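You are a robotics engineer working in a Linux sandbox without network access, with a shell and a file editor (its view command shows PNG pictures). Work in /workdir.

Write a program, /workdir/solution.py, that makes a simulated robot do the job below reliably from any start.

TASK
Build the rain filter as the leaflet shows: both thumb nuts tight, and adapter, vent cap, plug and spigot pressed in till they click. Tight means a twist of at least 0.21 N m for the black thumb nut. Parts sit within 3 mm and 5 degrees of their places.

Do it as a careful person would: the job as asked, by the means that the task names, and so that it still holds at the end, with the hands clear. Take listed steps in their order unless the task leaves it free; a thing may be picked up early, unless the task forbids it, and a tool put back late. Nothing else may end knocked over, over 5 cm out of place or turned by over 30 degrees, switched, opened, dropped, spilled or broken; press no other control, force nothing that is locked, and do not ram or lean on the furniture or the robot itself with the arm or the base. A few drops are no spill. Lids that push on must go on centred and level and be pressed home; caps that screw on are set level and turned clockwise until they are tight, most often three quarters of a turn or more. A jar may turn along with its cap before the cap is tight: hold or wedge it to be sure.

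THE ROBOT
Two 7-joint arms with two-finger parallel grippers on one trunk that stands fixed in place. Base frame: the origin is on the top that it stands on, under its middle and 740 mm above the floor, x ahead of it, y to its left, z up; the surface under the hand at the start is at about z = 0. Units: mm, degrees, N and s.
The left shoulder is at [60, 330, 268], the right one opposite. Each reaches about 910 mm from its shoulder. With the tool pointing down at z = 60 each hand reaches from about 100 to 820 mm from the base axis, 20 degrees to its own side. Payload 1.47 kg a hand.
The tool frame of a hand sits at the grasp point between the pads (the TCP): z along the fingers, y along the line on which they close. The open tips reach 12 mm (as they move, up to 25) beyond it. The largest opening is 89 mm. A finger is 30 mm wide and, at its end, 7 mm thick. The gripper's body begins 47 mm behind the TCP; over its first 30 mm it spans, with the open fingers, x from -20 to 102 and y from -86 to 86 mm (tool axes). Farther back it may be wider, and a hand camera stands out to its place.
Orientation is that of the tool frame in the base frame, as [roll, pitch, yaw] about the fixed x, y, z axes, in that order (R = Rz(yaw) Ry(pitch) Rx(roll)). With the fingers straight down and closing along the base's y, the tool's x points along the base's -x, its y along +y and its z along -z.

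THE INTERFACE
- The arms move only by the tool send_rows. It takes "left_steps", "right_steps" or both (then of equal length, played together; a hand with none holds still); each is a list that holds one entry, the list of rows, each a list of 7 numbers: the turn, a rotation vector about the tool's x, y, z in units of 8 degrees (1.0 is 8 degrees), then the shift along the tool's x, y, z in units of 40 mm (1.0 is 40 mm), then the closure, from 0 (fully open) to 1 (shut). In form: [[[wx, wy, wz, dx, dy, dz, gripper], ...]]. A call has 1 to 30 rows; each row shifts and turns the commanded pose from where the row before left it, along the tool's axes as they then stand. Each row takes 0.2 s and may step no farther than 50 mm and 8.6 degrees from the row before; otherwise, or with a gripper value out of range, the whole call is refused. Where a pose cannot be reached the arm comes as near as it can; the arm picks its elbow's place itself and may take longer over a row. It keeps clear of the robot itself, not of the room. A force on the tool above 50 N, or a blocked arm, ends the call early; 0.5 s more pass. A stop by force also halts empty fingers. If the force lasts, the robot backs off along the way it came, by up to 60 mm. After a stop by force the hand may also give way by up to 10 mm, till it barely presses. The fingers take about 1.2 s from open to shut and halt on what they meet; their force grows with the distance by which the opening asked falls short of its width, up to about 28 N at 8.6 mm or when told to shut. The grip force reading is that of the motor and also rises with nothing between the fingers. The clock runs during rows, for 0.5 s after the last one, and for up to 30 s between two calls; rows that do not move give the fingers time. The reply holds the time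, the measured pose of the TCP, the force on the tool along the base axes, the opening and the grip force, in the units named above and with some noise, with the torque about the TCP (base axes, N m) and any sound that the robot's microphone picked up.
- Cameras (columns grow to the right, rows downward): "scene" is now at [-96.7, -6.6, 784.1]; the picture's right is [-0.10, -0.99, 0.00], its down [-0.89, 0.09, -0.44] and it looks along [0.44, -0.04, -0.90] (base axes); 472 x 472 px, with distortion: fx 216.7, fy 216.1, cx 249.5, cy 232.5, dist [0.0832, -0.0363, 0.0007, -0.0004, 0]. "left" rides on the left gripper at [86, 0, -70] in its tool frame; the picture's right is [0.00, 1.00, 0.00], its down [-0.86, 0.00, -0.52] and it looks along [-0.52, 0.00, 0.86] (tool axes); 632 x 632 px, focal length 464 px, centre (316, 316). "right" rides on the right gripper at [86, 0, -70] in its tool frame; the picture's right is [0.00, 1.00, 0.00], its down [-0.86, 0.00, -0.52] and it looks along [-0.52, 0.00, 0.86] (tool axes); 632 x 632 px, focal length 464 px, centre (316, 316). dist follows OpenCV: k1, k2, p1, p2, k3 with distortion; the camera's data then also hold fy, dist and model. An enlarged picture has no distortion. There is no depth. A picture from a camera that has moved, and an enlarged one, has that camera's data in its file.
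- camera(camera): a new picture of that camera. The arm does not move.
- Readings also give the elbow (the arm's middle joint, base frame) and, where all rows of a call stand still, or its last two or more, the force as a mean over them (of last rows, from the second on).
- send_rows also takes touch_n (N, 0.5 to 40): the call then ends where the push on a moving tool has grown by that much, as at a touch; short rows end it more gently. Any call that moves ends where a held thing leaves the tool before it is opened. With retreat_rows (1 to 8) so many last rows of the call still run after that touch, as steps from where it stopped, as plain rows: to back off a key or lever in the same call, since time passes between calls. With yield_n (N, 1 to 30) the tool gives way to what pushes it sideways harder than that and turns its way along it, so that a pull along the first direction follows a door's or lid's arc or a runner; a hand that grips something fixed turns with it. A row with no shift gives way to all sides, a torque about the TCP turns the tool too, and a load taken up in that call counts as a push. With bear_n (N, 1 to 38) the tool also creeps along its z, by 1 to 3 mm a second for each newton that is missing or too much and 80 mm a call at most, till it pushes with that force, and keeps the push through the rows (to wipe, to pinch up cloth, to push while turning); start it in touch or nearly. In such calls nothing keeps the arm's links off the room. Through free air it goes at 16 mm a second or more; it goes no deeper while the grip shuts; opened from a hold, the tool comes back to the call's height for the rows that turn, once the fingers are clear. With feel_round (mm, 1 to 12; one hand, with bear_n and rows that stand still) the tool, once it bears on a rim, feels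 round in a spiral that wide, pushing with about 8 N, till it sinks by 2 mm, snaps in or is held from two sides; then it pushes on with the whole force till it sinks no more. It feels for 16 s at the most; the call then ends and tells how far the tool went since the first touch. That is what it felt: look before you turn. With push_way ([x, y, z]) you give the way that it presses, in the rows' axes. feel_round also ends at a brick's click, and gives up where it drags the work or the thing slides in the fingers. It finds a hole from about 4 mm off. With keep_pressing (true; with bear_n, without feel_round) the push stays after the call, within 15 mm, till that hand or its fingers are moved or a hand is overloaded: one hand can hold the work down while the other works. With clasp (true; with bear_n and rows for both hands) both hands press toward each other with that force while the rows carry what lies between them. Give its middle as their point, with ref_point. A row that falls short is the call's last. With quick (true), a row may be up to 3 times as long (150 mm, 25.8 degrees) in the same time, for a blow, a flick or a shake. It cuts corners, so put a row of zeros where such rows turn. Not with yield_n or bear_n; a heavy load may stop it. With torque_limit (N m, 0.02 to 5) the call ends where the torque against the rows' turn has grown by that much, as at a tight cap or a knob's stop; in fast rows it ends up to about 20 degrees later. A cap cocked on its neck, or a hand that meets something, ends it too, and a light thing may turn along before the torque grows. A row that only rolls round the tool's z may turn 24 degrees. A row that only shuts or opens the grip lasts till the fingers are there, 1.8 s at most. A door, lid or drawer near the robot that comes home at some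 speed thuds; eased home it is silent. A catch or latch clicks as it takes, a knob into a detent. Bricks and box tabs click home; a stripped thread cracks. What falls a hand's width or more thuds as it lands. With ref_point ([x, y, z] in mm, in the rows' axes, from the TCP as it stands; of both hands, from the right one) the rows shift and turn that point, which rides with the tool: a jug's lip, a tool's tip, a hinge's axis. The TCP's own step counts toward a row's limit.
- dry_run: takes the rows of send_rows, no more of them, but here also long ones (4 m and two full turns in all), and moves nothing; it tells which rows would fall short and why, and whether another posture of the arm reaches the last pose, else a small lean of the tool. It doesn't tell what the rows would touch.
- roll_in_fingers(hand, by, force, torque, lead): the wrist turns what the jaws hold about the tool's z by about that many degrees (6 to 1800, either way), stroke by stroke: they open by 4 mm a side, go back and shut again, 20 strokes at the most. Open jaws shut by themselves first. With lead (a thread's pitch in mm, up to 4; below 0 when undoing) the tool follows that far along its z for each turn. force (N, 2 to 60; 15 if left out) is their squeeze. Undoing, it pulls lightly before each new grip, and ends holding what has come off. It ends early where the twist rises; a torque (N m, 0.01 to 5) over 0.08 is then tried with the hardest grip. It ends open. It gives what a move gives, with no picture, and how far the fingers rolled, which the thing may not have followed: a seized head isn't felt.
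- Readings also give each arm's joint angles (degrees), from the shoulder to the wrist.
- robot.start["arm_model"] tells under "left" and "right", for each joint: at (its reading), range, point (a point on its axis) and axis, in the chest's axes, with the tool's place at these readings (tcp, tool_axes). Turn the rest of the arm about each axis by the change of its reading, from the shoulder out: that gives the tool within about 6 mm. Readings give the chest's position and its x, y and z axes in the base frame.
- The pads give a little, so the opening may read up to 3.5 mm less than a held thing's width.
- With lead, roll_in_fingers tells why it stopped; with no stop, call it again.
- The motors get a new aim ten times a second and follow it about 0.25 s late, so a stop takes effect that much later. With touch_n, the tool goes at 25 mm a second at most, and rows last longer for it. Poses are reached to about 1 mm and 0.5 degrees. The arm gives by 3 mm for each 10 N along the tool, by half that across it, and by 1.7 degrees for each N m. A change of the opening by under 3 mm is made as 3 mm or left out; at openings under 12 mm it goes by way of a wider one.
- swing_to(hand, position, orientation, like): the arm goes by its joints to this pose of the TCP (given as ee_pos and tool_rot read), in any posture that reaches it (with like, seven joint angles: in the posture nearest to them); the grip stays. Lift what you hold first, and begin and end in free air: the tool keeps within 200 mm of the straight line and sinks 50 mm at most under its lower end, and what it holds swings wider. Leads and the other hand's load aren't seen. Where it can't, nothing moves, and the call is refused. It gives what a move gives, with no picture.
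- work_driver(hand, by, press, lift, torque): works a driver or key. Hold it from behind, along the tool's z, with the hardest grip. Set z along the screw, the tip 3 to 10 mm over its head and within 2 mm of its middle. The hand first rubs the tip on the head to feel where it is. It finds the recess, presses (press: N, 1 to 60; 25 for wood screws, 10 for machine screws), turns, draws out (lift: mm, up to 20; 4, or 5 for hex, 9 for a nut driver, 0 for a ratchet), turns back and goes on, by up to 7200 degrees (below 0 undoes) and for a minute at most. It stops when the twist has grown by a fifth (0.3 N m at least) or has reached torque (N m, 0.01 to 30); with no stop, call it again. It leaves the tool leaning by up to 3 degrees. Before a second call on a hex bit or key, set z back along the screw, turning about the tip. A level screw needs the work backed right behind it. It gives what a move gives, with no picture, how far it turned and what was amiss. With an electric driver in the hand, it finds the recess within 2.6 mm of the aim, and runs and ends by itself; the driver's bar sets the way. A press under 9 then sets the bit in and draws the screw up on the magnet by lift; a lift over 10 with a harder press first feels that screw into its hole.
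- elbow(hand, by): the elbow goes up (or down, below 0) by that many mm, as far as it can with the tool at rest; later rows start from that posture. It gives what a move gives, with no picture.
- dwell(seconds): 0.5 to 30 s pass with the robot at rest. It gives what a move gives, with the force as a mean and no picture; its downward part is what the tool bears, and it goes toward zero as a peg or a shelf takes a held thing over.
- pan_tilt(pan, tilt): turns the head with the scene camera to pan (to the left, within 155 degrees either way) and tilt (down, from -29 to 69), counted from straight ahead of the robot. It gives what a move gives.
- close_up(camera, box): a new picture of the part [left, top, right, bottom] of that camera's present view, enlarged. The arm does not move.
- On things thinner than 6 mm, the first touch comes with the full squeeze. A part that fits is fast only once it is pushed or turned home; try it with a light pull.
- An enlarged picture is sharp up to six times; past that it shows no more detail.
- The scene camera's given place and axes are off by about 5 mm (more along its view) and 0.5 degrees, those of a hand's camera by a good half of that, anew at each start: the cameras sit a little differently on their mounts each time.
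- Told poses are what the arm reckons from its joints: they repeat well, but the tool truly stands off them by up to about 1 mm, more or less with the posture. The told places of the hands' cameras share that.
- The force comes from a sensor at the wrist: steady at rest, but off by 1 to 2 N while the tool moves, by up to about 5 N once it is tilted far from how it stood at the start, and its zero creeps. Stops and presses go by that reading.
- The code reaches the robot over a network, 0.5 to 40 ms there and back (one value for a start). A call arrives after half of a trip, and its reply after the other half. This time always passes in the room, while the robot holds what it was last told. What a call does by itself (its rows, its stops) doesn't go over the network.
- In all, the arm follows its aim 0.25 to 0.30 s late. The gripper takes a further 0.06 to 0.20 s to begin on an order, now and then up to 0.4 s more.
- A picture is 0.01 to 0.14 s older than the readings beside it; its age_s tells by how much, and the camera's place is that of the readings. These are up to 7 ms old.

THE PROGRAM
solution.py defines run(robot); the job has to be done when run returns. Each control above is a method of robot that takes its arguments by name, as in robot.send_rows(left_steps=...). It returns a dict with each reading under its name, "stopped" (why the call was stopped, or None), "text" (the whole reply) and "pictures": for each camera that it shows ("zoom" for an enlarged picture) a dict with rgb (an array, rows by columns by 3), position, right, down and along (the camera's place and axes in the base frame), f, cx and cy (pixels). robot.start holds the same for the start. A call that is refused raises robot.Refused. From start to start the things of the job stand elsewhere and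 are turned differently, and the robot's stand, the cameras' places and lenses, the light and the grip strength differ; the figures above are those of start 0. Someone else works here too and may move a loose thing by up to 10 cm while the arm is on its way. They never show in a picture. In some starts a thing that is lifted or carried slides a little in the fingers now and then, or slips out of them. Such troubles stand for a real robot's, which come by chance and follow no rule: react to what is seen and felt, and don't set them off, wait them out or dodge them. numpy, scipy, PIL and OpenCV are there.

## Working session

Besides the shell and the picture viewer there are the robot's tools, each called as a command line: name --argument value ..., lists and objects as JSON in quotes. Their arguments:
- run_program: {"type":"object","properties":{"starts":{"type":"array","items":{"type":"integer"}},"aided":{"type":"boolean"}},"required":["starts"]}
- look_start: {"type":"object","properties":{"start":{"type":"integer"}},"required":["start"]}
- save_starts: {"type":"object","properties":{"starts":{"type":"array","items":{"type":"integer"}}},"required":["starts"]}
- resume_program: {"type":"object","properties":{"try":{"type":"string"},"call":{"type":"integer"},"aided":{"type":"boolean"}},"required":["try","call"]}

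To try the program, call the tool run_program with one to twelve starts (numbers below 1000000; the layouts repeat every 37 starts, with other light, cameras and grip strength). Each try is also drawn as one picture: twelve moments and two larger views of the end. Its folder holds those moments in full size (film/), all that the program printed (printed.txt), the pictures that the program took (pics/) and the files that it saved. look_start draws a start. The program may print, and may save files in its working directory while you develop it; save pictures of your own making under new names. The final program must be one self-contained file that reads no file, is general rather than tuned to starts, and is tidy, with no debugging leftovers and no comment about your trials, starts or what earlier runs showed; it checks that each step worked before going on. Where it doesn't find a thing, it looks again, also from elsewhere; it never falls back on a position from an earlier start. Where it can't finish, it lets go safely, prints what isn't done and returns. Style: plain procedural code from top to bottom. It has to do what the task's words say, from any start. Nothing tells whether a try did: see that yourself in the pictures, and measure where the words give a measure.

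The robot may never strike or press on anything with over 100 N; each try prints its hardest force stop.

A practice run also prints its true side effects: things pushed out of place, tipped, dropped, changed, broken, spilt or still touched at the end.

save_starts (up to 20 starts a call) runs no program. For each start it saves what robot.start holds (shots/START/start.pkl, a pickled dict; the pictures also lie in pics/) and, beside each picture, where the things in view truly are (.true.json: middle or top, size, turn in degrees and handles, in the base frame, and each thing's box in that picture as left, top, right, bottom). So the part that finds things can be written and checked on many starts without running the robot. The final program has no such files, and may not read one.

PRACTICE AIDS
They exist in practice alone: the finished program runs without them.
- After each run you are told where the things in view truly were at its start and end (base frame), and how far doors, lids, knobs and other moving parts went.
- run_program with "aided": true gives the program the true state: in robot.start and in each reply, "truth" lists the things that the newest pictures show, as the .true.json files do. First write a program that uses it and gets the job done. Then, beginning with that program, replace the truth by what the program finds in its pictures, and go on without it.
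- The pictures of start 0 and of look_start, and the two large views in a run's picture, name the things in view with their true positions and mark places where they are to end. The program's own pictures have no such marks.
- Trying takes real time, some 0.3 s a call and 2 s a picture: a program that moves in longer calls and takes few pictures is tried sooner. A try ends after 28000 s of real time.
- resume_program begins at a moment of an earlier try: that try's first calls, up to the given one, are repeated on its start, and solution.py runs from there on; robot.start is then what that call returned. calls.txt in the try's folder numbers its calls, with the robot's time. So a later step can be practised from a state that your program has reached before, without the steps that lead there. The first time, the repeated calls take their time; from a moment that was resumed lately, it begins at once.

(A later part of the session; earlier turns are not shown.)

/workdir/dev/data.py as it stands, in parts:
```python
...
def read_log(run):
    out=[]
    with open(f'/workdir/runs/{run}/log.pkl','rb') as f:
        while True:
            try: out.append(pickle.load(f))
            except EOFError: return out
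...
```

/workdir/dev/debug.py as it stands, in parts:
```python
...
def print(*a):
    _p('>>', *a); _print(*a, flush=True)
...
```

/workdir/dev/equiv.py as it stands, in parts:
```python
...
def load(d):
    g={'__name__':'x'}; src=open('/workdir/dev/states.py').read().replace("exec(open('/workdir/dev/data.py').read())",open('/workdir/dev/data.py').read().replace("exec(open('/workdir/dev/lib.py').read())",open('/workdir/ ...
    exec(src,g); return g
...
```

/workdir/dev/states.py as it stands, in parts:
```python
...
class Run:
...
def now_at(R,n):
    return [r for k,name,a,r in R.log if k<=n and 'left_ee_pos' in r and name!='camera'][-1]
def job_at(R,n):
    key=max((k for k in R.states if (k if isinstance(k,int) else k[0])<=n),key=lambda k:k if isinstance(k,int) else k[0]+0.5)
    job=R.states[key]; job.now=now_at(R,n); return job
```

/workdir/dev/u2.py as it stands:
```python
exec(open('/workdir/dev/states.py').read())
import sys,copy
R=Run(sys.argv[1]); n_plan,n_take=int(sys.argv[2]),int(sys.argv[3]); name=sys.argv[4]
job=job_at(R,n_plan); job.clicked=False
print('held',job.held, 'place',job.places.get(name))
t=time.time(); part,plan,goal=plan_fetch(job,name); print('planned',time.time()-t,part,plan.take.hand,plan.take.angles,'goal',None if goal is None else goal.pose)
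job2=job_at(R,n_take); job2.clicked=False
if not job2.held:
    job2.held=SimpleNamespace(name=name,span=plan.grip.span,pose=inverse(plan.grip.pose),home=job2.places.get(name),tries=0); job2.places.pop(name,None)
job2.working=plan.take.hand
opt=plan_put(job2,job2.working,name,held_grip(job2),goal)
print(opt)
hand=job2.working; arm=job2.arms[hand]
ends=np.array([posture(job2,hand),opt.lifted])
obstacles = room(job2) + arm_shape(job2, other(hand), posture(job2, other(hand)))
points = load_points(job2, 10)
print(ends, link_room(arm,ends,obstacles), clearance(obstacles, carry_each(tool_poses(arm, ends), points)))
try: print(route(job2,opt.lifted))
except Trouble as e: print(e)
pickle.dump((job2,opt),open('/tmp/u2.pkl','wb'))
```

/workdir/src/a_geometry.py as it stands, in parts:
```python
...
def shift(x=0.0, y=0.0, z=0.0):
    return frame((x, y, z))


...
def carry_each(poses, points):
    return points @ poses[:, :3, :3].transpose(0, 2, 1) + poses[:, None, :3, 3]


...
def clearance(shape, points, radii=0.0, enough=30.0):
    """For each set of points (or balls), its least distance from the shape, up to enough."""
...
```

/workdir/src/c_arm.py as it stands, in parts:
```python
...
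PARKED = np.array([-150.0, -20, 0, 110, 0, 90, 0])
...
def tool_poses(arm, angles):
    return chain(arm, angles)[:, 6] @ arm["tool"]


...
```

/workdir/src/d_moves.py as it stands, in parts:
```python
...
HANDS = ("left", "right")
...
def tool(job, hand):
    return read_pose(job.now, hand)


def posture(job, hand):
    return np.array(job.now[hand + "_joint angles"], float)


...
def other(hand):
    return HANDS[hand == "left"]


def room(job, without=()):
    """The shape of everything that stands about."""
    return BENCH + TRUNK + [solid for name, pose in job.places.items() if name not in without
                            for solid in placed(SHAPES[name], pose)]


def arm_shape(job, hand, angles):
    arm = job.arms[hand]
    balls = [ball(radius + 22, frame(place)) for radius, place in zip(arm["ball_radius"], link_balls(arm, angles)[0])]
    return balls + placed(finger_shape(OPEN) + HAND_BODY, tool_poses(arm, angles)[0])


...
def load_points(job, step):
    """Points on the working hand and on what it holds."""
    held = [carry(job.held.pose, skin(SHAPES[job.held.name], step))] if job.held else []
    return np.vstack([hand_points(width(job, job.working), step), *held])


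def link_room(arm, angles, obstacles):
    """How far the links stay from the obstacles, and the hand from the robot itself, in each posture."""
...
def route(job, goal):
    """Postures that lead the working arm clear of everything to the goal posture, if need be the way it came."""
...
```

```bash
cd /workdir && grep -n "" runs/046_start185/debug.txt | sed -n '/MOUNT coarse/,/MOUNT fine/p' | cut -c1-220 | head -90
```

```text
77:[221 345s] == MOUNT coarse screen
78:[221 345s]   plan coarse screen left lean 0 span 6 open 28 cost 2.9 staged False 0.1s
79:[224 348s]   find coarse screen n=1 1.01 0.2s at [364.9 157.8  44. ] err [-0.1 -0.2 -0. ] tilt 0/0
80:[226 350s]   find coarse screen n=2 0.98 0.5s at [365.  157.9  43.9] err [-0.  -0.1 -0.1] tilt 0/0
81:[231 356s]   feel short 0.9 F [-0.7  0.8  0.8] 
82:[234 360s]   took w=5.9 at [364.6 158.5 113.7] err [-0.4  0.5 -0.3] tilt 0/0
83:[236 363s] DROP coarse screen from [319.9  11.8 133.5]
84:[239 367s]   !! put: forced drop
85:[239 367s] >> coarse screen: forced drop
86:[240 368s]   search coarse screen
87:[253 385s]   find coarse screen n=4 0.50 4.8s at [469.2  62.1  44. ] err [ 0.2  0.1 -0. ] tilt 90/90
88:[253 385s]   plan coarse screen right lean 70 span 6 open 28 cost 17.5 staged True 31.9s
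89:[264 436s]   find coarse screen n=1 0.76 0.1s at [468.5  63.1  44.1] err [-0.5  1.1  0.1] tilt 90/90
90:[266 437s]   find coarse screen n=2 0.76 0.3s at [468.5  63.1  44.1] err [-0.5  1.1  0.1] tilt 90/90
91:[268 441s]   feel short 0.9 F [-0.4 -1.  -0.8] 
92:[271 444s]   took w=5.9 at [469.3  62.2 114.9] err [-0.7  0.2 -0.1] tilt 90/90
93:[271 444s]   !! put: no free way for the right arm
94:[271 444s] >> coarse screen: no free way for the right arm
95:[271 444s]   !! put: this grip does not suit its place
96:[271 444s] >> coarse screen: this grip does not suit its place
97:[273 451s]   hold 0.45/0.46 at [468.6  63.3  99.1] err [-0.4  0.3  0.1] tilt 90/90
98:[275 454s]   hold 0.41/0.42 at [468.4  62.7  76.8] err [-0.6  0.7  0.8] tilt 90/90
99:[283 464s]   feel short -0.3 F [-0.4 -0.7 -0.5] 
100:[284 466s]   feel short 4.2 F [-0.5 -0.8  0. ] 
101:[286 469s]   plan coarse screen right lean 65 span 6 open 28 cost 18.3 staged True 31.3s
102:[292 504s]   find coarse screen n=1 0.74 0.1s at [467.9  63.2  44.1] err [-1.1  1.2  0.1] tilt 90/90
103:[294 505s]   find coarse screen n=2 0.70 0.3s at [468.   63.1  44.1] err [-1.   1.1  0.1] tilt 90/90
104:[299 512s]   feel short 0.5 F [-0.5 -0.4 -0.4] 
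105:[302 514s]   took w=5.9 at [469.   62.5 114.8] err [0.  0.5 0.8] tilt 90/90
106:[302 514s]   !! put: no free way for the right arm
107:[302 514s] >> coarse screen: no free way for the right arm
108:[302 514s]   !! put: this grip does not suit its place
109:[302 514s] >> coarse screen: this grip does not suit its place
110:[304 524s]   hold 0.41/0.43 at [467.8  63.3  99.5] err [-0.2  0.3  0.5] tilt 90/90
111:[306 527s]   hold 0.42/0.45 at [468.5  62.7  76.6] err [-0.5  0.7  0.6] tilt 90/90
112:[308 531s]   feel short -0.2 F [-0.3 -0.7 -0.8] 
113:[309 533s]   feel short 4.0 F [-0.2 -0.4  0.5] 
114:[311 536s]   plan coarse screen right lean 70 span 6 open 28 cost 20.0 staged True 29.2s
115:[316 572s]   find coarse screen n=1 0.93 0.1s at [468.3  61.6  44. ] err [ 0.3 -0.4  0. ] tilt 90/90
116:[318 573s]   find coarse screen n=2 0.92 0.2s at [468.3  61.6  44. ] err [ 0.3 -0.4 -0. ] tilt 90/90
117:[323 580s]   feel short -0.3 F [-0.1 -0.6 -0.5] 
118:[326 583s]   took w=5.9 at [468.   61.1 113.9] err [ 0.   0.1 -0.1] tilt 91/90
119:[326 583s]   !! put: no free way for the right arm
120:[326 583s] >> coarse screen: no free way for the right arm
121:[326 583s]   !! put: this grip does not suit its place
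122:[326 583s] >> coarse screen: this grip does not suit its place
123:[328 591s]   hold 0.66/0.67 at [467.7  62.2  98.8] err [-0.3  0.2 -0.2] tilt 91/90
124:[330 592s]   hold 0.70/0.70 at [468.2  62.4  76.4] err [ 0.2 -0.6 -0.6] tilt 91/90
125:[340 603s]   feel short -0.3 F [-0.5 -0.4 -0.6] 
126:[341 606s]   feel short 3.9 F [-0.4  0.   0.4] 
127:[343 608s]   plan coarse screen right lean 70 span 6 open 28 cost 20.7 staged True 32.2s
128:[348 645s]   find coarse screen n=1 0.79 0.1s at [467.5  63.3  44.1] err [-0.5  1.3  0.1] tilt 90/90
129:[350 646s]   find coarse screen n=2 0.75 0.3s at [467.3  63.2  44.1] err [-0.7  1.2  0.1] tilt 90/90
130:[353 651s]   feel short -0.4 F [-0.5 -0.6  0.1] 
131:[356 654s]   !! take: the hand was stopped: stopped in row 5 (right hand): the held thing left the tool; the commanded pose is now the measured one
132:[356 654s] >> coarse screen: the hand was stopped: stopped in row 5 (right hand): the held thing left the tool; the commanded pose is now the measured one
133:[357 655s]   search coarse screen
134:[370 671s]   find coarse screen n=4 0.49 8.7s at [474.2  21.8  19.4] err [-1.8 -0.2  0.4] tilt 90/90
135:[370 671s]   plan coarse screen left lean 90 span 72 open 89 cost 20.1 staged True 11.9s
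136:[382 712s]   find coarse screen n=1 0.72 0.1s at [475.   21.8  17.9] err [-1.  -0.2 -1.1] tilt 90/90
137:[387 716s]   find coarse screen n=2 0.80 0.3s at [475.   21.6  18. ] err [-1.  -0.4 -1. ] tilt 90/90
138:[392 723s]   feel short 0.3 F [-0.6  0.7  1.2] 
139:[395 726s]   took w=72.2 at [487.1  21.   87.6] err [-0.9  0.  -0.4] tilt 90/90
140:[399 730s]   hold 0.19/0.46 at [140.5 100.   57.5] err [ 0.5  1.  -0.5] tilt 90/90
141:[403 734s]   hold 0.47/0.48 at [139.9  99.8  35.1] err [-0.1  1.8 -0.9] tilt 90/90
142:[405 738s]   feel short 0.1 F [-0.7  0.4  0.9] 
143:[406 740s]   feel short 4.0 F [-0.8  0.3  1.8] 
144:[408 743s]   plan adapter right lean 12 span 80.6 open 89 cost 9.4 staged True 11.9s
145:[422 778s]   find adapter n=1 0.60 0.2s at [126.8 222.7  21.5] err [-0.2 -0.3 -0.5] tilt 0/0
146:[425 780s]   find adapter n=2 0.56 0.4s at [126.9 222.7  21.5] err [-0.1 -0.3 -0.5] tilt 0/0
147:[430 787s]   feel short -0.9 F [-0.4 -0.5 -0.5] 
148:[433 790s]   took w=80.7 at [127.4 222.6  91.8] err [ 0.4 -0.4 -0.2] tilt 0/0
149:[435 792s]   !! check_hold: it has slid in the fingers
150:[435 792s]   !! put: it has slid in the fingers
151:[435 792s] >> coarse screen: it has slid in the fingers
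152:[437 796s]   hold 0.41/0.41 at [127.3 223.1  76.6] err [ 0.3 -0.9 -0.4] tilt 0/0
153:[440 799s]   hold 0.40/0.40 at [127.5 222.7  52.7] err [ 0.5 -0.3 -0.3] tilt 0/0
154:[444 807s]   feel short 3.8 F [-0.4 -0.6  0.5] 
155:[446 810s]   plan adapter right lean 12 span 80.6 open 89 cost 8.8 staged True 12.3s
156:[449 824s]   find adapter n=1 0.59 0.2s at [127.1 223.5  21.5] err [ 0.1 -0.5 -0.5] tilt 0/0
157:[454 828s]   find adapter n=2 0.55 0.4s at [127.1 223.5  21.4] err [ 0.1 -0.5 -0.6] tilt 0/0
158:[459 834s]   feel short 0.2 F [-0.2 -0.2  0.1] 
159:[462 837s]   took w=80.7 at [127.1 223.8  91. ] err [ 0.1 -0.2 -0. ] tilt 0/0
160:[466 844s]   hold 0.39/0.39 at [219.9 199.6  76.9] err [-0.1 -0.4 -0.1] tilt 0/0
161:[468 847s]   hold 0.38/0.38 at [220.1 199.   53.5] err [ 0.1 -0.  -0.5] tilt 0/0
162:[470 850s] TRUE [([140.0, 98.0, 3.0], 90)]
163:[470 850s] RESULT coarse screen FAILED _Spent() 231 224
164:[472 852s] == MOUNT fine screen
```

```bash
cd /workdir && sed -i "s/job=job_at(R,n_plan); job.clicked=False/job=job_at(R,n_plan); job.clicked=False; job.now=now_at(R,n_plan-2)/" dev/u2.py && OMP_NUM_THREADS=1 python3 dev/u2.py 046_start185 265 273 'coarse screen'
```

```text
held None place [[ -0.    0.8   0.5 449.8]
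 [ -0.    0.5  -0.8  92.4]
 [ -1.   -0.    0.   43.9]
 [  0.    0.    0.    1. ]]
planned 25.298880100250244 coarse screen right [ 31.8  26.5   2.2 105.7  25.   50.3  74.5] goal [[  1.    0.    0.  139.9]
 [  0.    1.    0.   99.8]
 [  0.    0.    1.   -0. ]
 [  0.    0.    0.    1. ]]
namespace(hand='right', pose=array([[ 0.3,  0. ,  0.9, 87.8],
       [ 0. , -1. ,  0. , 99.8],
       [ 0.9,  0. , -0.3, 71.8],
       [ 0. ,  0. ,  0. ,  1. ]]), opening=np.float64(18.0), backed=array([157.6,  42. , -40.9, 115.1, -34.7,  73.7, 138.7]), angles=array([154.2,  42.8, -43. , 120.9, -38.5,  65.3, 140.7]), lifted=array([157.9,  34.7, -47.1, 122.4, -41.5,  70.5, 137.5]), cost=np.float64(11.042950121062695), slant=0)
[[ 31.   21.5   2.8 103.5  22.7  56.6  77.5]
 [157.9  34.7 -47.1 122.4 -41.5  70.5 137.5]] [30.  25.4] [29.1 26.8]
no free way for the right arm
```

```bash
cd /workdir && cat > dev/u3.py <<'EOF'
exec(open('/workdir/dev/states.py').read())
import sys
for f in sorted(glob.glob('/workdir/runs/0[34]*/log.pkl')):
    run=f.split('/')[-2]
    try: log=read_log(run)
    except Exception as e: continue
    A={h:np.array([r[h+'_joint angles'] for n,name,a,r in log if h+'_joint angles' in r]) for h in HANDS}
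    print(run,len(log),*[(h[0],A[h][:,0].min(),A[h][:,0].max()) for h in HANDS])
job,opt=pickle.load(open('/tmp/u2.pkl','rb'))
print(job.arms['left']['range'],job.arms['right']['range'])
EOF
OMP_NUM_THREADS=1 python3 dev/u3.py | sed 's/np.float64//g'; cat dev/plan_all.py; sed -n 1,127p src/b_shapes.py
```

```text
030_start106 576 ('l', (-144.9), (87.6)) ('r', (-145.1), (107.3))
030_start109 545 ('l', (-144.7), (68.6)) ('r', (-145.1), (81.4))
031_start101 561 ('l', (-145.2), (73.6)) ('r', (-145.2), (77.5))
031_start107 638 ('l', (-144.9), (86.4)) ('r', (-145.0), (76.1))
031_start108 630 ('l', (-145.1), (60.9)) ('r', (-145.2), (85.3))
031_start110 581 ('l', (-145.3), (88.5)) ('r', (-145.1), (85.4))
031_start74 612 ('l', (-145.2), (92.9)) ('r', (-145.0), (78.9))
031_start75 682 ('l', (-145.0), (109.8)) ('r', (-144.9), (76.2))
031_start77 568 ('l', (-144.9), (85.0)) ('r', (-145.1), (72.5))
031_start82 571 ('l', (-144.9), (78.4)) ('r', (-144.9), (81.1))
031_start90 846 ('l', (-145.0), (70.8)) ('r', (-145.2), (70.4))
031_start93 355 ('l', (-145.0), (75.0)) ('r', (-145.1), (69.4))
031_start95 732 ('l', (-145.2), (88.1)) ('r', (-145.0), (75.6))
031_start99 618 ('l', (-145.1), (86.5)) ('r', (-145.0), (61.9))
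032_start72 301 ('l', (-145.1), (76.6)) ('r', (-144.9), (72.5))
033_start111 606 ('l', (-145.0), (89.2)) ('r', (-145.1), (78.8))
033_start112 598 ('l', (-145.1), (108.3)) ('r', (-145.1), (75.2))
034_start113 584 ('l', (-145.1), (78.2)) ('r', (-144.8), (80.2))
034_start114 565 ('l', (-145.0), (84.9)) ('r', (-145.4), (71.1))
034_start115 662 ('l', (-145.1), (78.8)) ('r', (-145.2), (82.8))
034_start116 690 ('l', (-145.0), (84.8)) ('r', (-144.8), (81.5))
034_start117 795 ('l', (-145.2), (83.9)) ('r', (-144.9), (104.9))
034_start118 646 ('l', (-145.2), (71.9)) ('r', (-145.0), (92.1))
034_start119 607 ('l', (-145.0), (77.2)) ('r', (-144.9), (81.7))
034_start120 608 ('l', (-145.0), (76.6)) ('r', (-144.9), (80.1))
034_start121 600 ('l', (-145.0), (84.5)) ('r', (-145.1), (81.5))
034_start122 580 ('l', (-145.2), (84.8)) ('r', (-144.8), (74.9))
034_start123 599 ('l', (-145.1), (87.1)) ('r', (-145.0), (72.8))
034_start124 1852 ('l', (-145.1), (109.6)) ('r', (-145.1), (88.5))
035_start118 44 ('l', (-144.8), (57.9)) ('r', (-144.7), (70.1))
036_start124 49 ('l', (-145.1), (70.2)) ('r', (-144.9), (53.3))
037_start113 2239 ('l', (-144.7), (83.7)) ('r', (-145.2), (146.0))
045_start146 245 ('l', (-144.8), (80.5)) ('r', (-144.6), (99.3))
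046_start185 1080 ('l', (-145.4), (125.4)) ('r', (-145.0), (79.6))
046_start188 825 ('l', (-145.0), (75.0)) ('r', (-145.4), (78.3))
046_start190 822 ('l', (-145.5), (94.1)) ('r', (-145.1), (81.9))
046_start193 1397 ('l', (-145.3), (92.8)) ('r', (-145.1), (85.3))
046_start196 1114 ('l', (-145.2), (168.3)) ('r', (-145.1), (134.6))
046_start199 1155 ('l', (-145.3), (116.3)) ('r', (-145.1), (93.5))
046_start201 1315 ('l', (-148.0), (77.6)) ('r', (-144.9), (74.1))
046_start205 988 ('l', (-145.1), (82.0)) ('r', (-144.9), (137.9))
046_start210 517 ('l', (-144.7), (100.2)) ('r', (-144.7), (131.6))
046_start214 1356 ('l', (-150.3), (138.7)) ('r', (-144.8), (127.9))
046_start216 1083 ('l', (-145.1), (141.6)) ('r', (-145.2), (136.7))
046_start220 1157 ('l', (-145.1), (120.9)) ('r', (-144.8), (112.9))
[[-175.  175.]
 [-116.  118.]
 [-175.  175.]
 [  -3.  181.]
 [-175.  175.]
 [   0.  178.]
 [-175.  175.]] [[-175.  175.]
 [-116.  118.]
 [-175.  175.]
 [  -3.  181.]
 [-175.  175.]
 [   0.  178.]
 [-175.  175.]]
exec(open('/workdir/dev/lib.py').read())
ks=list(range(37))[int(sys.argv[1])::int(sys.argv[2])] if len(sys.argv)==3 else list(map(int,sys.argv[3:]))[int(sys.argv[1])::int(sys.argv[2])]
for k in ks:
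    st=start_of(k); P=true_places(truth_of(k)); P.update(true_fixtures(P))
    for n in('plug','spigot'):
        if n in P and P[n][0,2]>0: P[n]=P[n]@shift(z=2*MID[n])@turn(x=180)
    job=SimpleNamespace(now=st,arms={h:describe_arm(st,h) for h in HANDS},places=P,held=None,working='right',failures=[],seated=[],last_seen={},chance=np.random.default_rng(0))
    out=[];t=time.time()
    for n in SEATS:
        g=seat_of(job,n)
        if n not in P: pass
        else:
            try: pp=P[n]; m,p,s=plan_fetch(job,n); job.working=p.take.hand; out+=[f'{n[:4]}{"*"+m if m!=n else ""}:{p.take.hand[0]}{lean_of(p.grip)}/{p.cost:.0f}{"STAGED" if s else ""}']*int(p.cost>9 or bool(s))
            except (Trouble,TypeError): out.append(f'{n[:4]}:NONE{pp[:3,3].round().astype(int).tolist()}')
        P[n]=g.pose; job.seated.append(n)
        try:
            if n in PRESSES: o,gr=plan_reach(job,n,P[n],PRESSES[n],(0.,),-3*g.way); out+=[f'[press {n[:4]} {o.hand[0]}{gr.cost:.1f}/{o.cost:.0f}]']*int(o.cost+gr.cost>5)
            if n in NUTS: o,gr=plan_reach(job,n,P[n],grips_at(10,29.4,(0,),(4,)),(8.6,),10*UP); r=roll_range(job,o); out+=[f'[screw {o.hand[0]}{o.cost:.0f} {r[0]}..{r[1]}]']*int(o.cost>5 or r[1]-r[0]<240)
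        except Trouble as e: out.append(f'[{n} {e}!!]')
    print(k,int(P['housing'][1,3]),f'{time.time()-t:.0f}s',' '.join(out),flush=True)


# ---------------------------------------------------------------- what the things look like

RIM = 95.0                     # top of the housing's walls
FLOOR = 20.0                   # its inner floor
STAND_TOP = 50.0               # where the lid lies at first
BASKET_Y, BALL_Y, STUD_Y = 72.0, -82.0, 138.0
PORTS = {"plug": shift(-61, BASKET_Y, 42) @ turn(y=-90), "spigot": shift(-61, BALL_Y, 60) @ turn(y=-90)}
NUTS = ("first nut", "second nut")
SLOTS = {"weir plate": 20.0, "coarse screen": -10.0, "fine screen": -40.0}
NUT_WIDTH, NUT_PITCH, NUT_TRAVEL = 29.4, 1.25, 7.5
# In the leaflet's order: what takes the part, the part's pose there at the first touch, how deep it goes in
# and from how far it comes.
SEATS = {
    "basket": ("housing", shift(0, BASKET_Y, FLOOR), 14, 85),
    "ball": ("housing", shift(0, BALL_Y, FLOOR + 18), 8, 70),
    **{name: ("housing", shift(0, y, FLOOR), RIM - FLOOR, 100) for name, y in SLOTS.items()},
    "lid": ("housing", shift(z=RIM), 20, 45),
    **{name: ("housing", shift(0, side * STUD_Y, RIM + 5 + NUT_TRAVEL), 7, 35) for name, side in zip(NUTS, (1, -1))},
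    "adapter": ("lid", shift(0, BASKET_Y, 8.3), 14, 35),
    "vent cap": ("lid", shift(0, BALL_Y, 7.3), 10, 35),
    **{name: ("housing", port @ shift(z=1.8), 10, 17) for name, port in PORTS.items()},
}

HOUSING = [prism(49, 114, 0, RIM, wall=4.1, edges="top"), prism(45, 110, 0, FLOOR, edges=False),
           rod(30, 0, 30, 27.7, at=shift(y=BASKET_Y), edges="top"),
           rod(23.55, 0, 46, 21.2, at=shift(y=BALL_Y), edges="top"),
           *[rod(13, -13, 0, 9.6, at=port, edges="top") for port in PORTS.values()],
           *[block((-11.7, 11.7), (side * 114, side * 149.8), (0, 94.2), edges="top") for side in (-1, 1)],
           *[block((-11.6, 11.6), (side * 150, side * 171.8), (-20, 4.4), edges="top") for side in (-1, 1)],
           *[rod(3.8, RIM, 114.5, at=shift(y=side * STUD_Y), edges="sides") for side in (-1, 1)],
           *[block((side * 39.5, side * 46), (-46.5, 26.5), (0, RIM), edges=False) for side in (-1, 1)]]
LID = [prism(49.2, 114, 0, 5, edges="top"), prism(5.2, 31.6, 5, 26.1, edges="top"), prism(6, 32, 5, 25, edges=False),
       rod(28, 5, 22.2, 25.5, at=shift(y=BASKET_Y), edges="top"), rod(6.4, 5, 17, at=shift(y=BALL_Y), edges="top"),
       *[block((-13.9, 13.9), (side * 114, side * 151.8), (0, 5), edges="top") for side in (-1, 1)],
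       *[rod(4.75, 0, 5, at=shift(y=side * STUD_Y), edges="top") for side in (-1, 1)]]
WEIR, SCREEN = ([prism(44, 3, 0, 72), prism(37, 3, sill, 60)] for sill in (38, 6))  # a plate and its window
NUT = [rod(14.65, 4, 16), rod(8, 0, 4), rod(4.3, 0, 16, edges="ends")]
STOPPER = [rod(13, 0, 22), rod(8, -10, 0, edges="sides"), rod(6.7, -13, -10, edges="bottom")]
SHAPES = {
    "housing": HOUSING, "lid": LID, "weir plate": WEIR, "coarse screen": SCREEN, "fine screen": SCREEN,
    "basket": [rod(28, 58, 72, 25.7), rod(24.3, 0, 8), rod(26, 8, 58, 24, edges=False)],
    "ball": [ball(18)],
    "first nut": NUT, "second nut": NUT,
    "adapter": [prism(40.3, 28.9, 20, 43, 11, 2.6), rod(24.5, 0, 21.5, 20.5), rod(28.5, 20, 23, 22, edges=False),
                prism(40, 28.6, 20, 23, 11, 6, edges=False),
                *[block((side * 22, side * 36), (-24, 24), (20, 23), edges=False) for side in (-1, 1)]],
    "vent cap": [rod(12, 0, 16), rod(9.6, 0, 10, edges="bottom"), rod(8.3, 16, 19, edges="dome")],
    "plug": STOPPER, "spigot": STOPPER + [rod(6.5, 22, 41), rod(3.9, -13, 41, edges="ends")],
    "stand": [prism(41, 101, -20, 8), *[block((-41, 41), (side * 76, side * 101), (8, STAND_TOP)) for side in (-1, 1)]],
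    "rack": [prism(52, 65, -20, 8, edges="top"),
             *[block((side * 45, side * 52), (-60, 60), (8, 30), edges="top") for side in (-1, 1)],
             *[block((side * 39, side * 45), (y - 1, y + 1), (8, 30), edges=False)
               for side in (-1, 1) for y in (-47, -37, -5, 5, 37, 47)],
             *[rod(3.5, 8, 9, at=shift(y=y), edges="top") for y in (-20, 20)]],
    "board": [prism(104.8, 69.8, -20, 8, edges="top"), rod(12.5, 8, 11, 10, at=shift(67.5, 36), edges="top"),
              *[rod(3.5, 8, 16.5, at=shift(5, y), edges="top") for y in (-36, 36)],
              *[block((-85, -52), (y - 2, y + 2), (8, 12.5), edges="top") for y in (-44, -28, 28, 44)]],
    "leaflet": [prism(148, 210, -40, 0, at=turn(y=-63) @ shift(148), edges="top"),
                block((20, 193), (-210, 210), (0, 30), edges=False)],
}
# Spaces that the arms keep out of: the work places next door, the verge before them (into which only the fingers
# dip, after a part that lies there), and the whole bench as long as it is not known.
ZONES = {"neighbours": [block((-150, 600), (-1400, -560), (0, 120)), block((220, 600), (-1400, -470), (0, 270)),
                        block((-300, 600), (400, 1400), (0, 60))],
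         "verge": [block((-150, 600), (-560, -455), (0, 45))],
         "anything": [block((130, 740), (-1400, 1400), (0, 130)), block((220, 740), (-1400, 1400), (0, 275))]}
SHAPES.update(ZONES)
BENCH = [block((-500, 1500), (-2000, 2000), (-100, 0)), block((735, 900), (-2000, 2000), (0, 1500))]
TRUNK = [rod(50, 0, 50), rod(36, 50, 85), block((-80, 67), (-32, 32), (80, 103)),
         rod(16, 0, 720, at=shift(-12, 0, 100) @ turn(y=-9)), block((-160, -70), (-45, 45), (740, 830)),
         *[rod(radius, 0, top, at=shift(60, y)) for y in (-330, 330) for radius, top in ((64, 22), (50, 160))],
         *[block((-38, 20), (y - 24, y + 24), (0, 62)) for y in (-330, 330)]]
# A hand without its fingers, with its camera.
HAND_BODY = [prism(26, 52, -85, -47, 10), prism(36, 52, -150, -85, 25), rod(40, -200, -150),
             block((-57, -28), (-17, 17), (-119, -79)), prism(14, 14, -13, 13, at=shift(91, 0, -80) @ turn(y=-31)),
             prism(30, 6, -6, 6, at=shift(58, 0, -104) @ turn(y=-31))]
# The robot keeps its hands, taken as a few balls, out of these columns round its arms' feet.
ARM_BASES = [rod(radius, low, high, at=shift(60, y))
             for y in (-330, 330) for radius, low, high in ((70, 0, 200), (78, 200, 330))]
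HULL_PLACES = np.array([(0, 0, 18), (0, 0, -100), (0, 0, -150), (0, -75, -45), (0, 75, -45), (108, 0, -75)])
HULL_RADII = np.array([23.6, 54, 54, 2, 2, 4])


def tip_reach(opening):
    """How far the finger tips reach beyond the TCP."""
    return np.sqrt(53 ** 2 - (opening / 2 - 9.6) ** 2) - 28.1


def pad_shape(opening):
    """The finger tips as the hand's camera sees them."""
    solids = []
    for side in (-1, 1):
        at = shift(0, side * opening / 2, tip_reach(opening) - 19.9) @ turn(x=-90 * side)
        solids += [prism(14.65, 18.63, 0, 2, 3, at=at), prism(15.65, 18.3, 2, 7, 1.2, at=at, edges="top")]
    return solids


def finger_shape(opening):
    """Of each finger: its tip, the rib behind that, its shank and the link to the hand."""
    tip, inner = tip_reach(opening), opening / 2
    knuckle = np.array([np.interp(opening, (0, 45, 89), places) for places in ((51, 70, 86), (-37, -49, -66))])
    solids = []
    for side in (-1, 1):
        link = (knuckle - (inner + 13, tip - 43)) * (side, 1)
        at = shift(0, side * (inner + 13), tip - 43) @ turn(x=-np.degrees(np.arctan2(link[0], link[1])))
        solids += [block((-15.3, 15.3), (side * inner, side * (inner + 7)), (tip - 41, tip)),
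                   block((-9, 9), (side * (inner + 7), side * (inner + 13)), (tip - 41, tip - 10), edges=False),
                   block((-15, 15), (side * (inner + 3), side * (inner + 15)), (-50, tip - 41), edges=False),
                   prism(8, 6, 0, np.hypot(*link), at=at @ shift(y=side * 6), edges=False)]
    return solids


def skin(shape, step):
    """Points spread over the surface of a shape."""
    points = []
    for solid in shape:
        half_x, half_y, half_z = solid["half"]
        corners = [] if solid["corner"] else [(a * half_x, b * half_y) for a in (-1, 1) for b in (-1, 1)]
        ring = np.vstack([loop(half_x, half_y, solid["corner"], step)[0], *corners])
        layers = [np.c_[ring, np.full(len(ring), z)] for z in np.linspace(-half_z, half_z, int(half_z / step) + 2)]
        if solid["edges"] == "ball":
            latitudes = np.linspace(-1.5, 1.5, 9)
            layers = [np.c_[ring * np.cos(a), np.full(len(ring), half_z * np.sin(a))] for a in latitudes]
        points.append(carry(solid["at"], np.vstack(layers)))
    return np.vstack(points)
```

```bash
cd /workdir && for r in 216 193 210 214 199; do echo == $r; grep -n -B7 "!! put: no free way\|!! take: no free way\|!! approach: no free" runs/046_start$r/debug.txt | grep "plan\|no free\|find" | cut -c1-170 | head -14; done
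```

```text
== 216
92-[247 420s]   find coarse screen n=4 0.45 10.0s at [155.8  59.8  44.2] err [-0.2 -0.2  0.2] tilt 90/90
93-[247 420s]   plan coarse screen right lean 65 span 6 open 28 cost 16.5 staged True 25.3s
94-[252 457s]   find coarse screen n=1 0.80 0.1s at [156.2  59.8  44.1] err [ 0.2 -0.2  0.1] tilt 90/90
95-[255 460s]   find coarse screen n=2 0.79 0.3s at [156.2  59.8  44.1] err [ 0.2 -0.2  0.1] tilt 90/90
98:[263 469s]   !! put: no free way for the right arm
106-[273 484s]   plan coarse screen right lean 65 span 6 open 28 cost 20.5 staged True 24.4s
107-[276 510s]   find coarse screen n=1 0.79 0.1s at [156.8  59.   44.1] err [ 0.8 -0.   0.1] tilt 90/90
108-[278 512s]   find coarse screen n=2 0.76 0.3s at [156.9  59.2  44. ] err [0.9 0.2 0. ] tilt 90/90
111:[282 517s]   !! put: no free way for the right arm
119-[299 538s]   plan coarse screen right lean 70 span 6 open 28 cost 16.8 staged True 28.5s
120-[302 569s]   find coarse screen n=1 0.80 0.2s at [156.5  58.7  44.1] err [ 0.5 -0.3  0.1] tilt 90/90
121-[304 570s]   find coarse screen n=2 0.80 0.3s at [156.7  58.7  44.2] err [ 0.7 -0.3  0.2] tilt 90/90
124:[312 579s]   !! put: no free way for the right arm
146-[373 688s]   plan coarse screen right lean 70 span 6 open 28 cost 21.6 staged True 25.1s
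== 193
211-[553 1088s]   find fine screen n=4 0.61 10.4s at [277.4  69.5  98.3] err [ 0.4 -0.5  1.3] tilt 90/90
212-[553 1088s]   plan fine screen right lean 90 span 72 open 89 cost 26.6 staged True 17.8s
213-[556 1118s]   find fine screen n=1 0.90 0.1s at [277.2  69.5  98.4] err [ 0.2 -0.5  1.4] tilt 90/90
214-[559 1120s]   find fine screen n=2 0.87 0.3s at [277.6  69.7  98.3] err [ 0.6 -0.3  1.3] tilt 90/90
217:[566 1129s]   !! put: no free way for the right arm
225-[582 1155s]   plan fine screen right lean 90 span 72 open 79 cost 31.3 staged True 14.4s
226-[586 1172s]   find fine screen n=1 0.81 0.1s at [119.7  60.7   3. ] err [-0.3 -0.3  0. ] tilt 90/90
227-[590 1175s]   find fine screen n=2 0.80 0.3s at [119.7  60.9   3.2] err [-0.3 -0.1  0.2] tilt 90/90
230:[598 1184s]   !! put: no free way for the right arm
238-[615 1208s]   plan fine screen right lean 90 span 72 open 79 cost 35.3 staged True 15.8s
239-[619 1226s]   find fine screen n=1 0.81 0.1s at [118.1  61.1   3.3] err [0.1 0.1 0.3] tilt 90/90
240-[621 1227s]   find fine screen n=2 0.80 0.3s at [118.2  61.1   3.3] err [0.2 0.1 0.3] tilt 90/90
243:[629 1237s]   !! put: no free way for the right arm
== 210
82-[242 394s]   plan coarse screen right lean 0 span 6 open 28 cost 6.2 staged False 1.0s
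83:[242 394s]   !! take: no free way for the left arm
84-[242 394s] >> coarse screen: no free way for the left arm
85-[242 394s]   plan coarse screen right lean 0 span 6 open 28 cost 6.2 staged False 0.9s
86:[242 394s]   !! take: no free way for the left arm
87-[242 394s] >> coarse screen: no free way for the left arm
88-[242 394s]   plan coarse screen right lean 0 span 6 open 28 cost 6.2 staged False 1.0s
89:[242 394s]   !! take: no free way for the left arm
== 214
316-[997 1917s]   find adapter n=4 0.34 98.4s at [ 163.6 -230.7   25.6] err [ 0.6  0.3 -0.4] tilt 175/174
317-[997 1917s]   plan adapter right lean 145 span 49 open 71 cost 30.9 staged True 13.5s
318-[1010 1968s]   find adapter n=1 0.43 13.4s at [ 162.9 -231.2   25.6] err [-0.1 -0.2 -0.4] tilt 175/174
319-[1012 1983s]   find adapter n=2 0.40 61.3s at [ 162.9 -231.2   25.6] err [-0.1 -0.2 -0.4] tilt 175/174
322:[1020 2023s]   !! put: no free way for the right arm
329-[1029 2038s]   plan adapter right lean 145 span 49 open 71 cost 34.3 staged True 16.0s
330-[1035 2058s]   find adapter n=1 0.42 24.5s at [ 165.4 -229.    25.7] err [ 0.4 -0.  -0.3] tilt 174/174
331-[1040 2087s]   find adapter n=2 0.40 53.4s at [ 165.1 -229.    25.7] err [ 0.1  0.  -0.3] tilt 174/174
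334:[1044 2123s]   !! put: no free way for the right arm
341-[1057 2146s]   plan adapter right lean 145 span 49 open 71 cost 38.0 staged True 14.1s
342-[1061 2163s]   find adapter n=1 0.43 19.3s at [ 166.6 -227.5   25.7] err [ 0.6 -0.5 -0.3] tilt 174/174
343-[1063 2183s]   find adapter n=2 0.41 57.5s at [ 166.2 -227.3   25.7] err [ 0.2 -0.3 -0.3] tilt 174/174
346:[1069 2221s]   !! put: no free way for the right arm
== 199
295-[955 1551s]   plan vent cap left lean 50 span 24 open 37 cost 18.7 staged False 5.1s
296-[972 1586s]   find vent cap n=1 0.99 0.2s at [ 211.5 -216.     9.5] err [-2.5 -1.  -0.5] tilt 0/0
297-[974 1587s]   find vent cap n=2 0.99 0.4s at [ 212.  -216.     9.5] err [-2.  -1.  -0.5] tilt 0/0
300:[980 1596s]   !! put: no free way for the left arm
301-[980 1596s] >> vent cap: no free way for the left arm
302:[980 1596s]   !! put: no free way for the left arm
303-[980 1596s] >> vent cap: no free way for the left arm
304:[980 1596s]   !! put: no free way for the left arm
```

```bash
cd /workdir && grep -n -A8 "took" runs/046_start216/debug.txt | sed -n '/263/,+8p' | head -12; (OMP_NUM_THREADS=1 python3 dev/u2.py 046_start216 254 265 'coarse screen' 2>&1 | tail -4) & (OMP_NUM_THREADS=1 python3 dev/u2.py 046_start193 558 568 'fine screen' 2>&1 | tail -4; OMP_NUM_THREADS=1 python3 dev/u2.py 046_start214 1011 1022 'adapter' 2>&1 | tail -4); wait; sed -n 70,92p runs/046_start210/debug.txt | cut -c1-200;  sed -n 290,310p runs/046_start199/debug.txt | cut -c1-200
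```

```text
97:[263 469s]   took w=6.0 at [155.6  59.4 114.9] err [-0.4  0.4 -0.1] tilt 92/90
98-[263 469s]   !! put: no free way for the right arm
99-[263 469s] >> coarse screen: no free way for the right arm
100-[263 469s]   !! put: this grip does not suit its place
101-[263 469s] >> coarse screen: this grip does not suit its place
102-[265 472s]   hold 0.36/0.43 at [155.6  59.9  99.5] err [-0.4 -0.1 -0.5] tilt 92/90
103-[267 474s]   hold 0.36/0.41 at [156.   59.3  76. ] err [-0.  -0.7  0. ] tilt 92/90
104-[270 479s]   feel short 0.5 F [-0.5  0.   0.7] 
105-[271 482s]   feel short 3.8 F [-0.7 -0.1  1.3] 
263-[688 1199s]   hold 0.38/0.38 at [259.9 110.9 145.8] err [-0.1 -0.1 -0.2] tilt 0/0
264-[688 1199s]   housing 0.40 [260.1  39.2   0. ] -0.04
265-[691 1206s]   feel short 4.0 F [-1.1  0.3  1.3] 
       [  0. ,   0. ,   0. ,   1. ]]), opening=np.float64(84.0), backed=array([153.8,  44.2, -35.9, 120.5, -57. ,  65.2, 149.2]), angles=array([148.9,  47. , -38.9, 121.5, -62.4,  58.2, 151.6]), lifted=array([152. ,  38. , -42.6, 124.7, -64.4,  61.5, 147.1]), cost=np.float64(9.947494397667457), slant=0)
[[ 76.9  11.    7.1 127.3   7.1  40.3   1. ]
 [152.   38.  -42.6 124.7 -64.4  61.5 147.1]] [30.  13.5] [25.6 30. ]
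no free way for the right arm
       [ 0. ,  0. ,  0. ,  1. ]]), opening=np.float64(18.0), backed=array([140.9,  66.2, -46.2,  77.7,  -1.8, 100.2, 132.3]), angles=array([143.5,  63. , -47.1,  92.5,  -2.5,  89.3, 132.9]), lifted=array([146. ,  57.3, -50.5,  94.3,  -5.6,  92.8, 130.7]), cost=np.float64(10.610321350506997), slant=0)
[[ 83.6  -6.8   4.9 140.3 -33.   50.8 -69.3]
 [146.   57.3 -50.5  94.3  -5.6  92.8 130.7]] [30.  20.8] [17.9 30. ]
no free way for the right arm
       [ 0. ,  0. ,  0. ,  1. ]]), opening=np.float64(55.0), backed=array([147.7,  49.7, -46.9, 100.7,  -4.9,  81.2, 132.6]), angles=array([147.3,  49.6, -47.2, 110.3,  -5.4,  71.5, 133. ]), lifted=array([150.6,  43.2, -51.5, 110.9,  -8.8,  76.7, 131.5]), cost=np.float64(17.24815117595028), slant=0)
[[-12.1 -48.3  25.3 171.1  33.   84.7  15.8]
 [150.6  43.2 -51.5 110.9  -8.8  76.7 131.5]] [21.9  6.4] [30. 12.]
no free way for the right arm
[190 289s] >> coarse screen: forced drop
[191 291s]   search coarse screen
[205 311s]   find coarse screen n=4 0.55 12.7s at [ 311.9 -209.6   44.1] err [0.9 0.4 0.1] tilt 90/90
[205 311s]   plan coarse screen left lean 65 span 6 open 28 cost 24.0 staged True 25.2s
[216 360s]   find coarse screen n=1 0.78 0.2s at [ 311.9 -209.7   44.1] err [0.9 0.3 0.1] tilt 90/90
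[218 362s]   find coarse screen n=2 0.81 0.5s at [ 312.2 -210.1   44.1] err [ 1.2 -0.1  0.1] tilt 90/90
[223 368s]   feel short -0.8 F [0.1 0.1 0.6] 
[226 371s]   took w=6.1 at [ 312.  -210.2  115.1] err [ 0.  -0.2  0.1] tilt 90/90
[231 381s]   hold 0.61/0.65 at [220.2 -40.2  91.1] err [ 0.2 -0.2  0.1] tilt 0/0
[233 382s]   hold 0.61/0.64 at [220.1 -39.6  68.5] err [ 0.1  0.4 -0.5] tilt 0/0
[239 390s]   feel short -0.9 F [0.6 0.3 0.2] 
[240 392s]   feel short 4.1 F [0.4 0.5 1.6] 
[242 394s]   plan coarse screen right lean 0 span 6 open 28 cost 6.2 staged False 1.0s
[242 394s]   !! take: no free way for the left arm
[242 394s] >> coarse screen: no free way for the left arm
[242 394s]   plan coarse screen right lean 0 span 6 open 28 cost 6.2 staged False 0.9s
[242 394s]   !! take: no free way for the left arm
[242 394s] >> coarse screen: no free way for the left arm
[242 394s]   plan coarse screen right lean 0 span 6 open 28 cost 6.2 staged False 1.0s
[242 394s]   !! take: no free way for the left arm
[242 394s] >> coarse screen: no free way for the left arm
[242 394s]   search coarse screen
[256 422s]   find coarse screen n=4 0.48 8.2s at [197.5 -11.8   4. ] err [ 0.5 -0.8  1. ] tilt 90/90
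[936 1528s]   housing 0.47 [259.3 -60.2  -0. ] -0.04
[942 1536s]   feel short 3.4 F [ 1.2 -1.4 -0.2] 
[948 1543s]   PUSH clicked True F [-2.6 -4.1 29.8] 
[955 1551s] RESULT adapter ok 0 4
[955 1551s] == MOUNT vent cap
[955 1551s]   plan vent cap left lean 50 span 24 open 37 cost 18.7 staged False 5.1s
[972 1586s]   find vent cap n=1 0.99 0.2s at [ 211.5 -216.     9.5] err [-2.5 -1.  -0.5] tilt 0/0
[974 1587s]   find vent cap n=2 0.99 0.4s at [ 212.  -216.     9.5] err [-2.  -1.  -0.5] tilt 0/0
[977 1593s]   feel short 0.6 F [-0.1 -0.1  0.2] 
[980 1596s]   took w=24.0 at [ 212.2 -216.    80.3] err [-1.8 -1.   0.3] tilt 1/0
[980 1596s]   !! put: no free way for the left arm
[980 1596s] >> vent cap: no free way for the left arm
[980 1596s]   !! put: no free way for the left arm
[980 1596s] >> vent cap: no free way for the left arm
[980 1596s]   !! put: no free way for the left arm
[980 1596s] >> vent cap: no free way for the left arm
[983 1604s]   hold 0.68/0.68 at [ 259.1 -142.6  146.2] err [-1.9 -0.6  0.2] tilt 1/0
[983 1604s]   housing 0.30 [258.8 -60.5  -0. ] -0.02
[985 1605s]   hold 0.67/0.67 at [ 257.6 -143.4  128.6] err [-1.4 -0.4  0.6] tilt 0/1
[985 1605s]   housing 0.36 [258.6 -60.6  -0. ] -0.04
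[988 1610s]   feel short 4.2 F [-0.4 -0.5  1.2] 
```

```bash
cd /workdir && cat > dev/u4.py <<'EOF'
exec(open('/workdir/dev/states.py').read())
R=Run('046_start210')
job=job_at(R,244); job.now=now_at(R,242); job.clicked=False
j0=job_at(R,233); 
job.places=dict(j0.places); job.trails=j0.trails; job.places['coarse screen']=shift(220,-40,0); job.held=None
job.working='left'; hand='left'; arm=job.arms[hand]
ends=np.array([posture(job,hand),PARKED])
obstacles = room(job) + arm_shape(job, other(hand), posture(job, other(hand)))
points = load_points(job, 10)
print(tool(job,hand)); print(job.places['housing'])
print(ends, link_room(arm,ends,obstacles), clearance(obstacles, carry_each(tool_poses(arm, ends), points)))
T=np.array(job.trails[hand][-8:]); print(T, link_room(arm,T,obstacles), clearance(obstacles, carry_each(tool_poses(arm, T), points)))
for k in range(3):
  try: print(route(job,PARKED))
  except Trouble as e: print(e)
for n,name,a,r in R.log:
    if 225<=n<=245 and name!='camera': print(n,name,np.round(r['left_ee_pos']),np.round(r['left_joint angles']),r['left_grip_width'])
EOF
OMP_NUM_THREADS=1 python3 dev/u4.py
```

```text
[[  0.3   0.6   0.7 175.2]
 [  0.2  -0.8   0.5 -72.3]
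 [  0.9   0.   -0.4  62.3]
 [  0.    0.    0.    1. ]]
[[   1.    -0.    -0.   260.7]
 [   0.     1.    -0.  -359.9]
 [   0.     0.     1.    -0. ]
 [   0.     0.     0.     1. ]]
[[  98.6   40.4   -1.6  103.3  -40.7   91.5  154. ]
 [-150.   -20.     0.   110.     0.    90.     0. ]] [18.9 30. ] [ 4.5 30. ]
[[  59.    -1.9   14.1  133.5    0.5   48.3   -1.6]
 [  47.7   -6.1    5.8   97.5    0.6   88.6 -126.5]
 [  43.6   48.9   46.8   70.6  -34.4   74.7 -150.9]
 [-144.4  -20.1   -4.4  110.    -1.4   90.     1.4]
 [  70.3   22.6    1.7  100.8  -31.    52.9  -89.7]
 [  72.3   18.6    0.2   95.2  -27.3   61.4  -95. ]
 [  59.    -1.9   14.1  133.5    0.5   48.3   -1.6]
 [ 100.2   29.5   -2.5  104.3  -40.8   99.1  147.6]] [30.  30.  30.  30.  23.7 18.6 30.  16.5] [30. 30. 30. 30. 30. 30. 30. 30.]
[[  98.6   40.4   -1.6  103.3  -40.7   91.5  154. ]
 [  99.7   25.9   -1.7  103.4  -41.4  102.9  145.1]
 [-150.   -20.     0.   110.     0.    90.     0. ]]
[[  98.6   40.4   -1.6  103.3  -40.7   91.5  154. ]
 [  99.7   25.9   -1.7  103.4  -41.4  102.9  145.1]
 [-150.   -20.     0.   110.     0.    90.     0. ]]
[[  98.6   40.4   -1.6  103.3  -40.7   91.5  154. ]
 [  99.7   25.9   -1.7  103.4  -41.4  102.9  145.1]
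 [-150.   -20.     0.   110.     0.    90.     0. ]]
226 send_rows [ 318. -210.  171.] [ 70.  23.   2. 101. -31.  53. -90.] 6.1
227 swing_to [ 318. -210.  240.] [ 70.  19.   3.  95. -28.  62. -94.] 6.1
228 swing_to [183. -78. 146.] [ 62.  -2.  11. 134.   0.  48.  -2.] 6.1
229 swing_to [175. -72. 156.] [100.  29.  -2. 104. -41.  99. 148.] 6.1
230 swing_to [175. -73.  85.] [ 99.  38.  -2. 104. -41.  93. 153.] 6.1
232 send_rows [175. -72.  62.] [ 99.  40.  -2. 103. -41.  92. 154.] 6.1
234 send_rows [175. -72.  62.] [ 99.  40.  -2. 103. -41.  92. 154.] 6.1
235 send_rows [175. -72.  61.] [ 99.  41.  -2. 103. -41.  92. 154.] 6.1
236 send_rows [175. -74.  62.] [ 98.  41.  -2. 103. -41.  92. 153.] 6.1
237 send_rows [175. -72.  62.] [ 99.  40.  -2. 103. -41.  92. 154.] 6.1
238 send_rows [175. -72.  62.] [ 99.  40.  -2. 103. -41.  92. 154.] 6.1
239 send_rows [175. -73.  44.] [ 98.  43.  -2. 102. -41.  90. 155.] 6.1
240 send_rows [175. -73.  30.] [ 98.  45.  -2. 102. -41.  90. 155.] 6.1
241 send_rows [175. -72.  30.] [ 98.  45.  -2. 102. -41.  90. 155.] 17.9
242 send_rows [ 131. -104.   55.] [100.  48.   2.  91. -39.  98. 154.] 17.9
243 swing_to [272.  64. 205.] [ 81.  32.   7. 118. -54. 122. 170.] 17.9
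244 swing_to [182. -81. 233.] [ 78.   2.   4. 114. -17.  78. 133.] 17.9
245 send_rows [182. -81. 233.] [ 78.   2.   4. 114. -17.  78. 133.] 88.9
```

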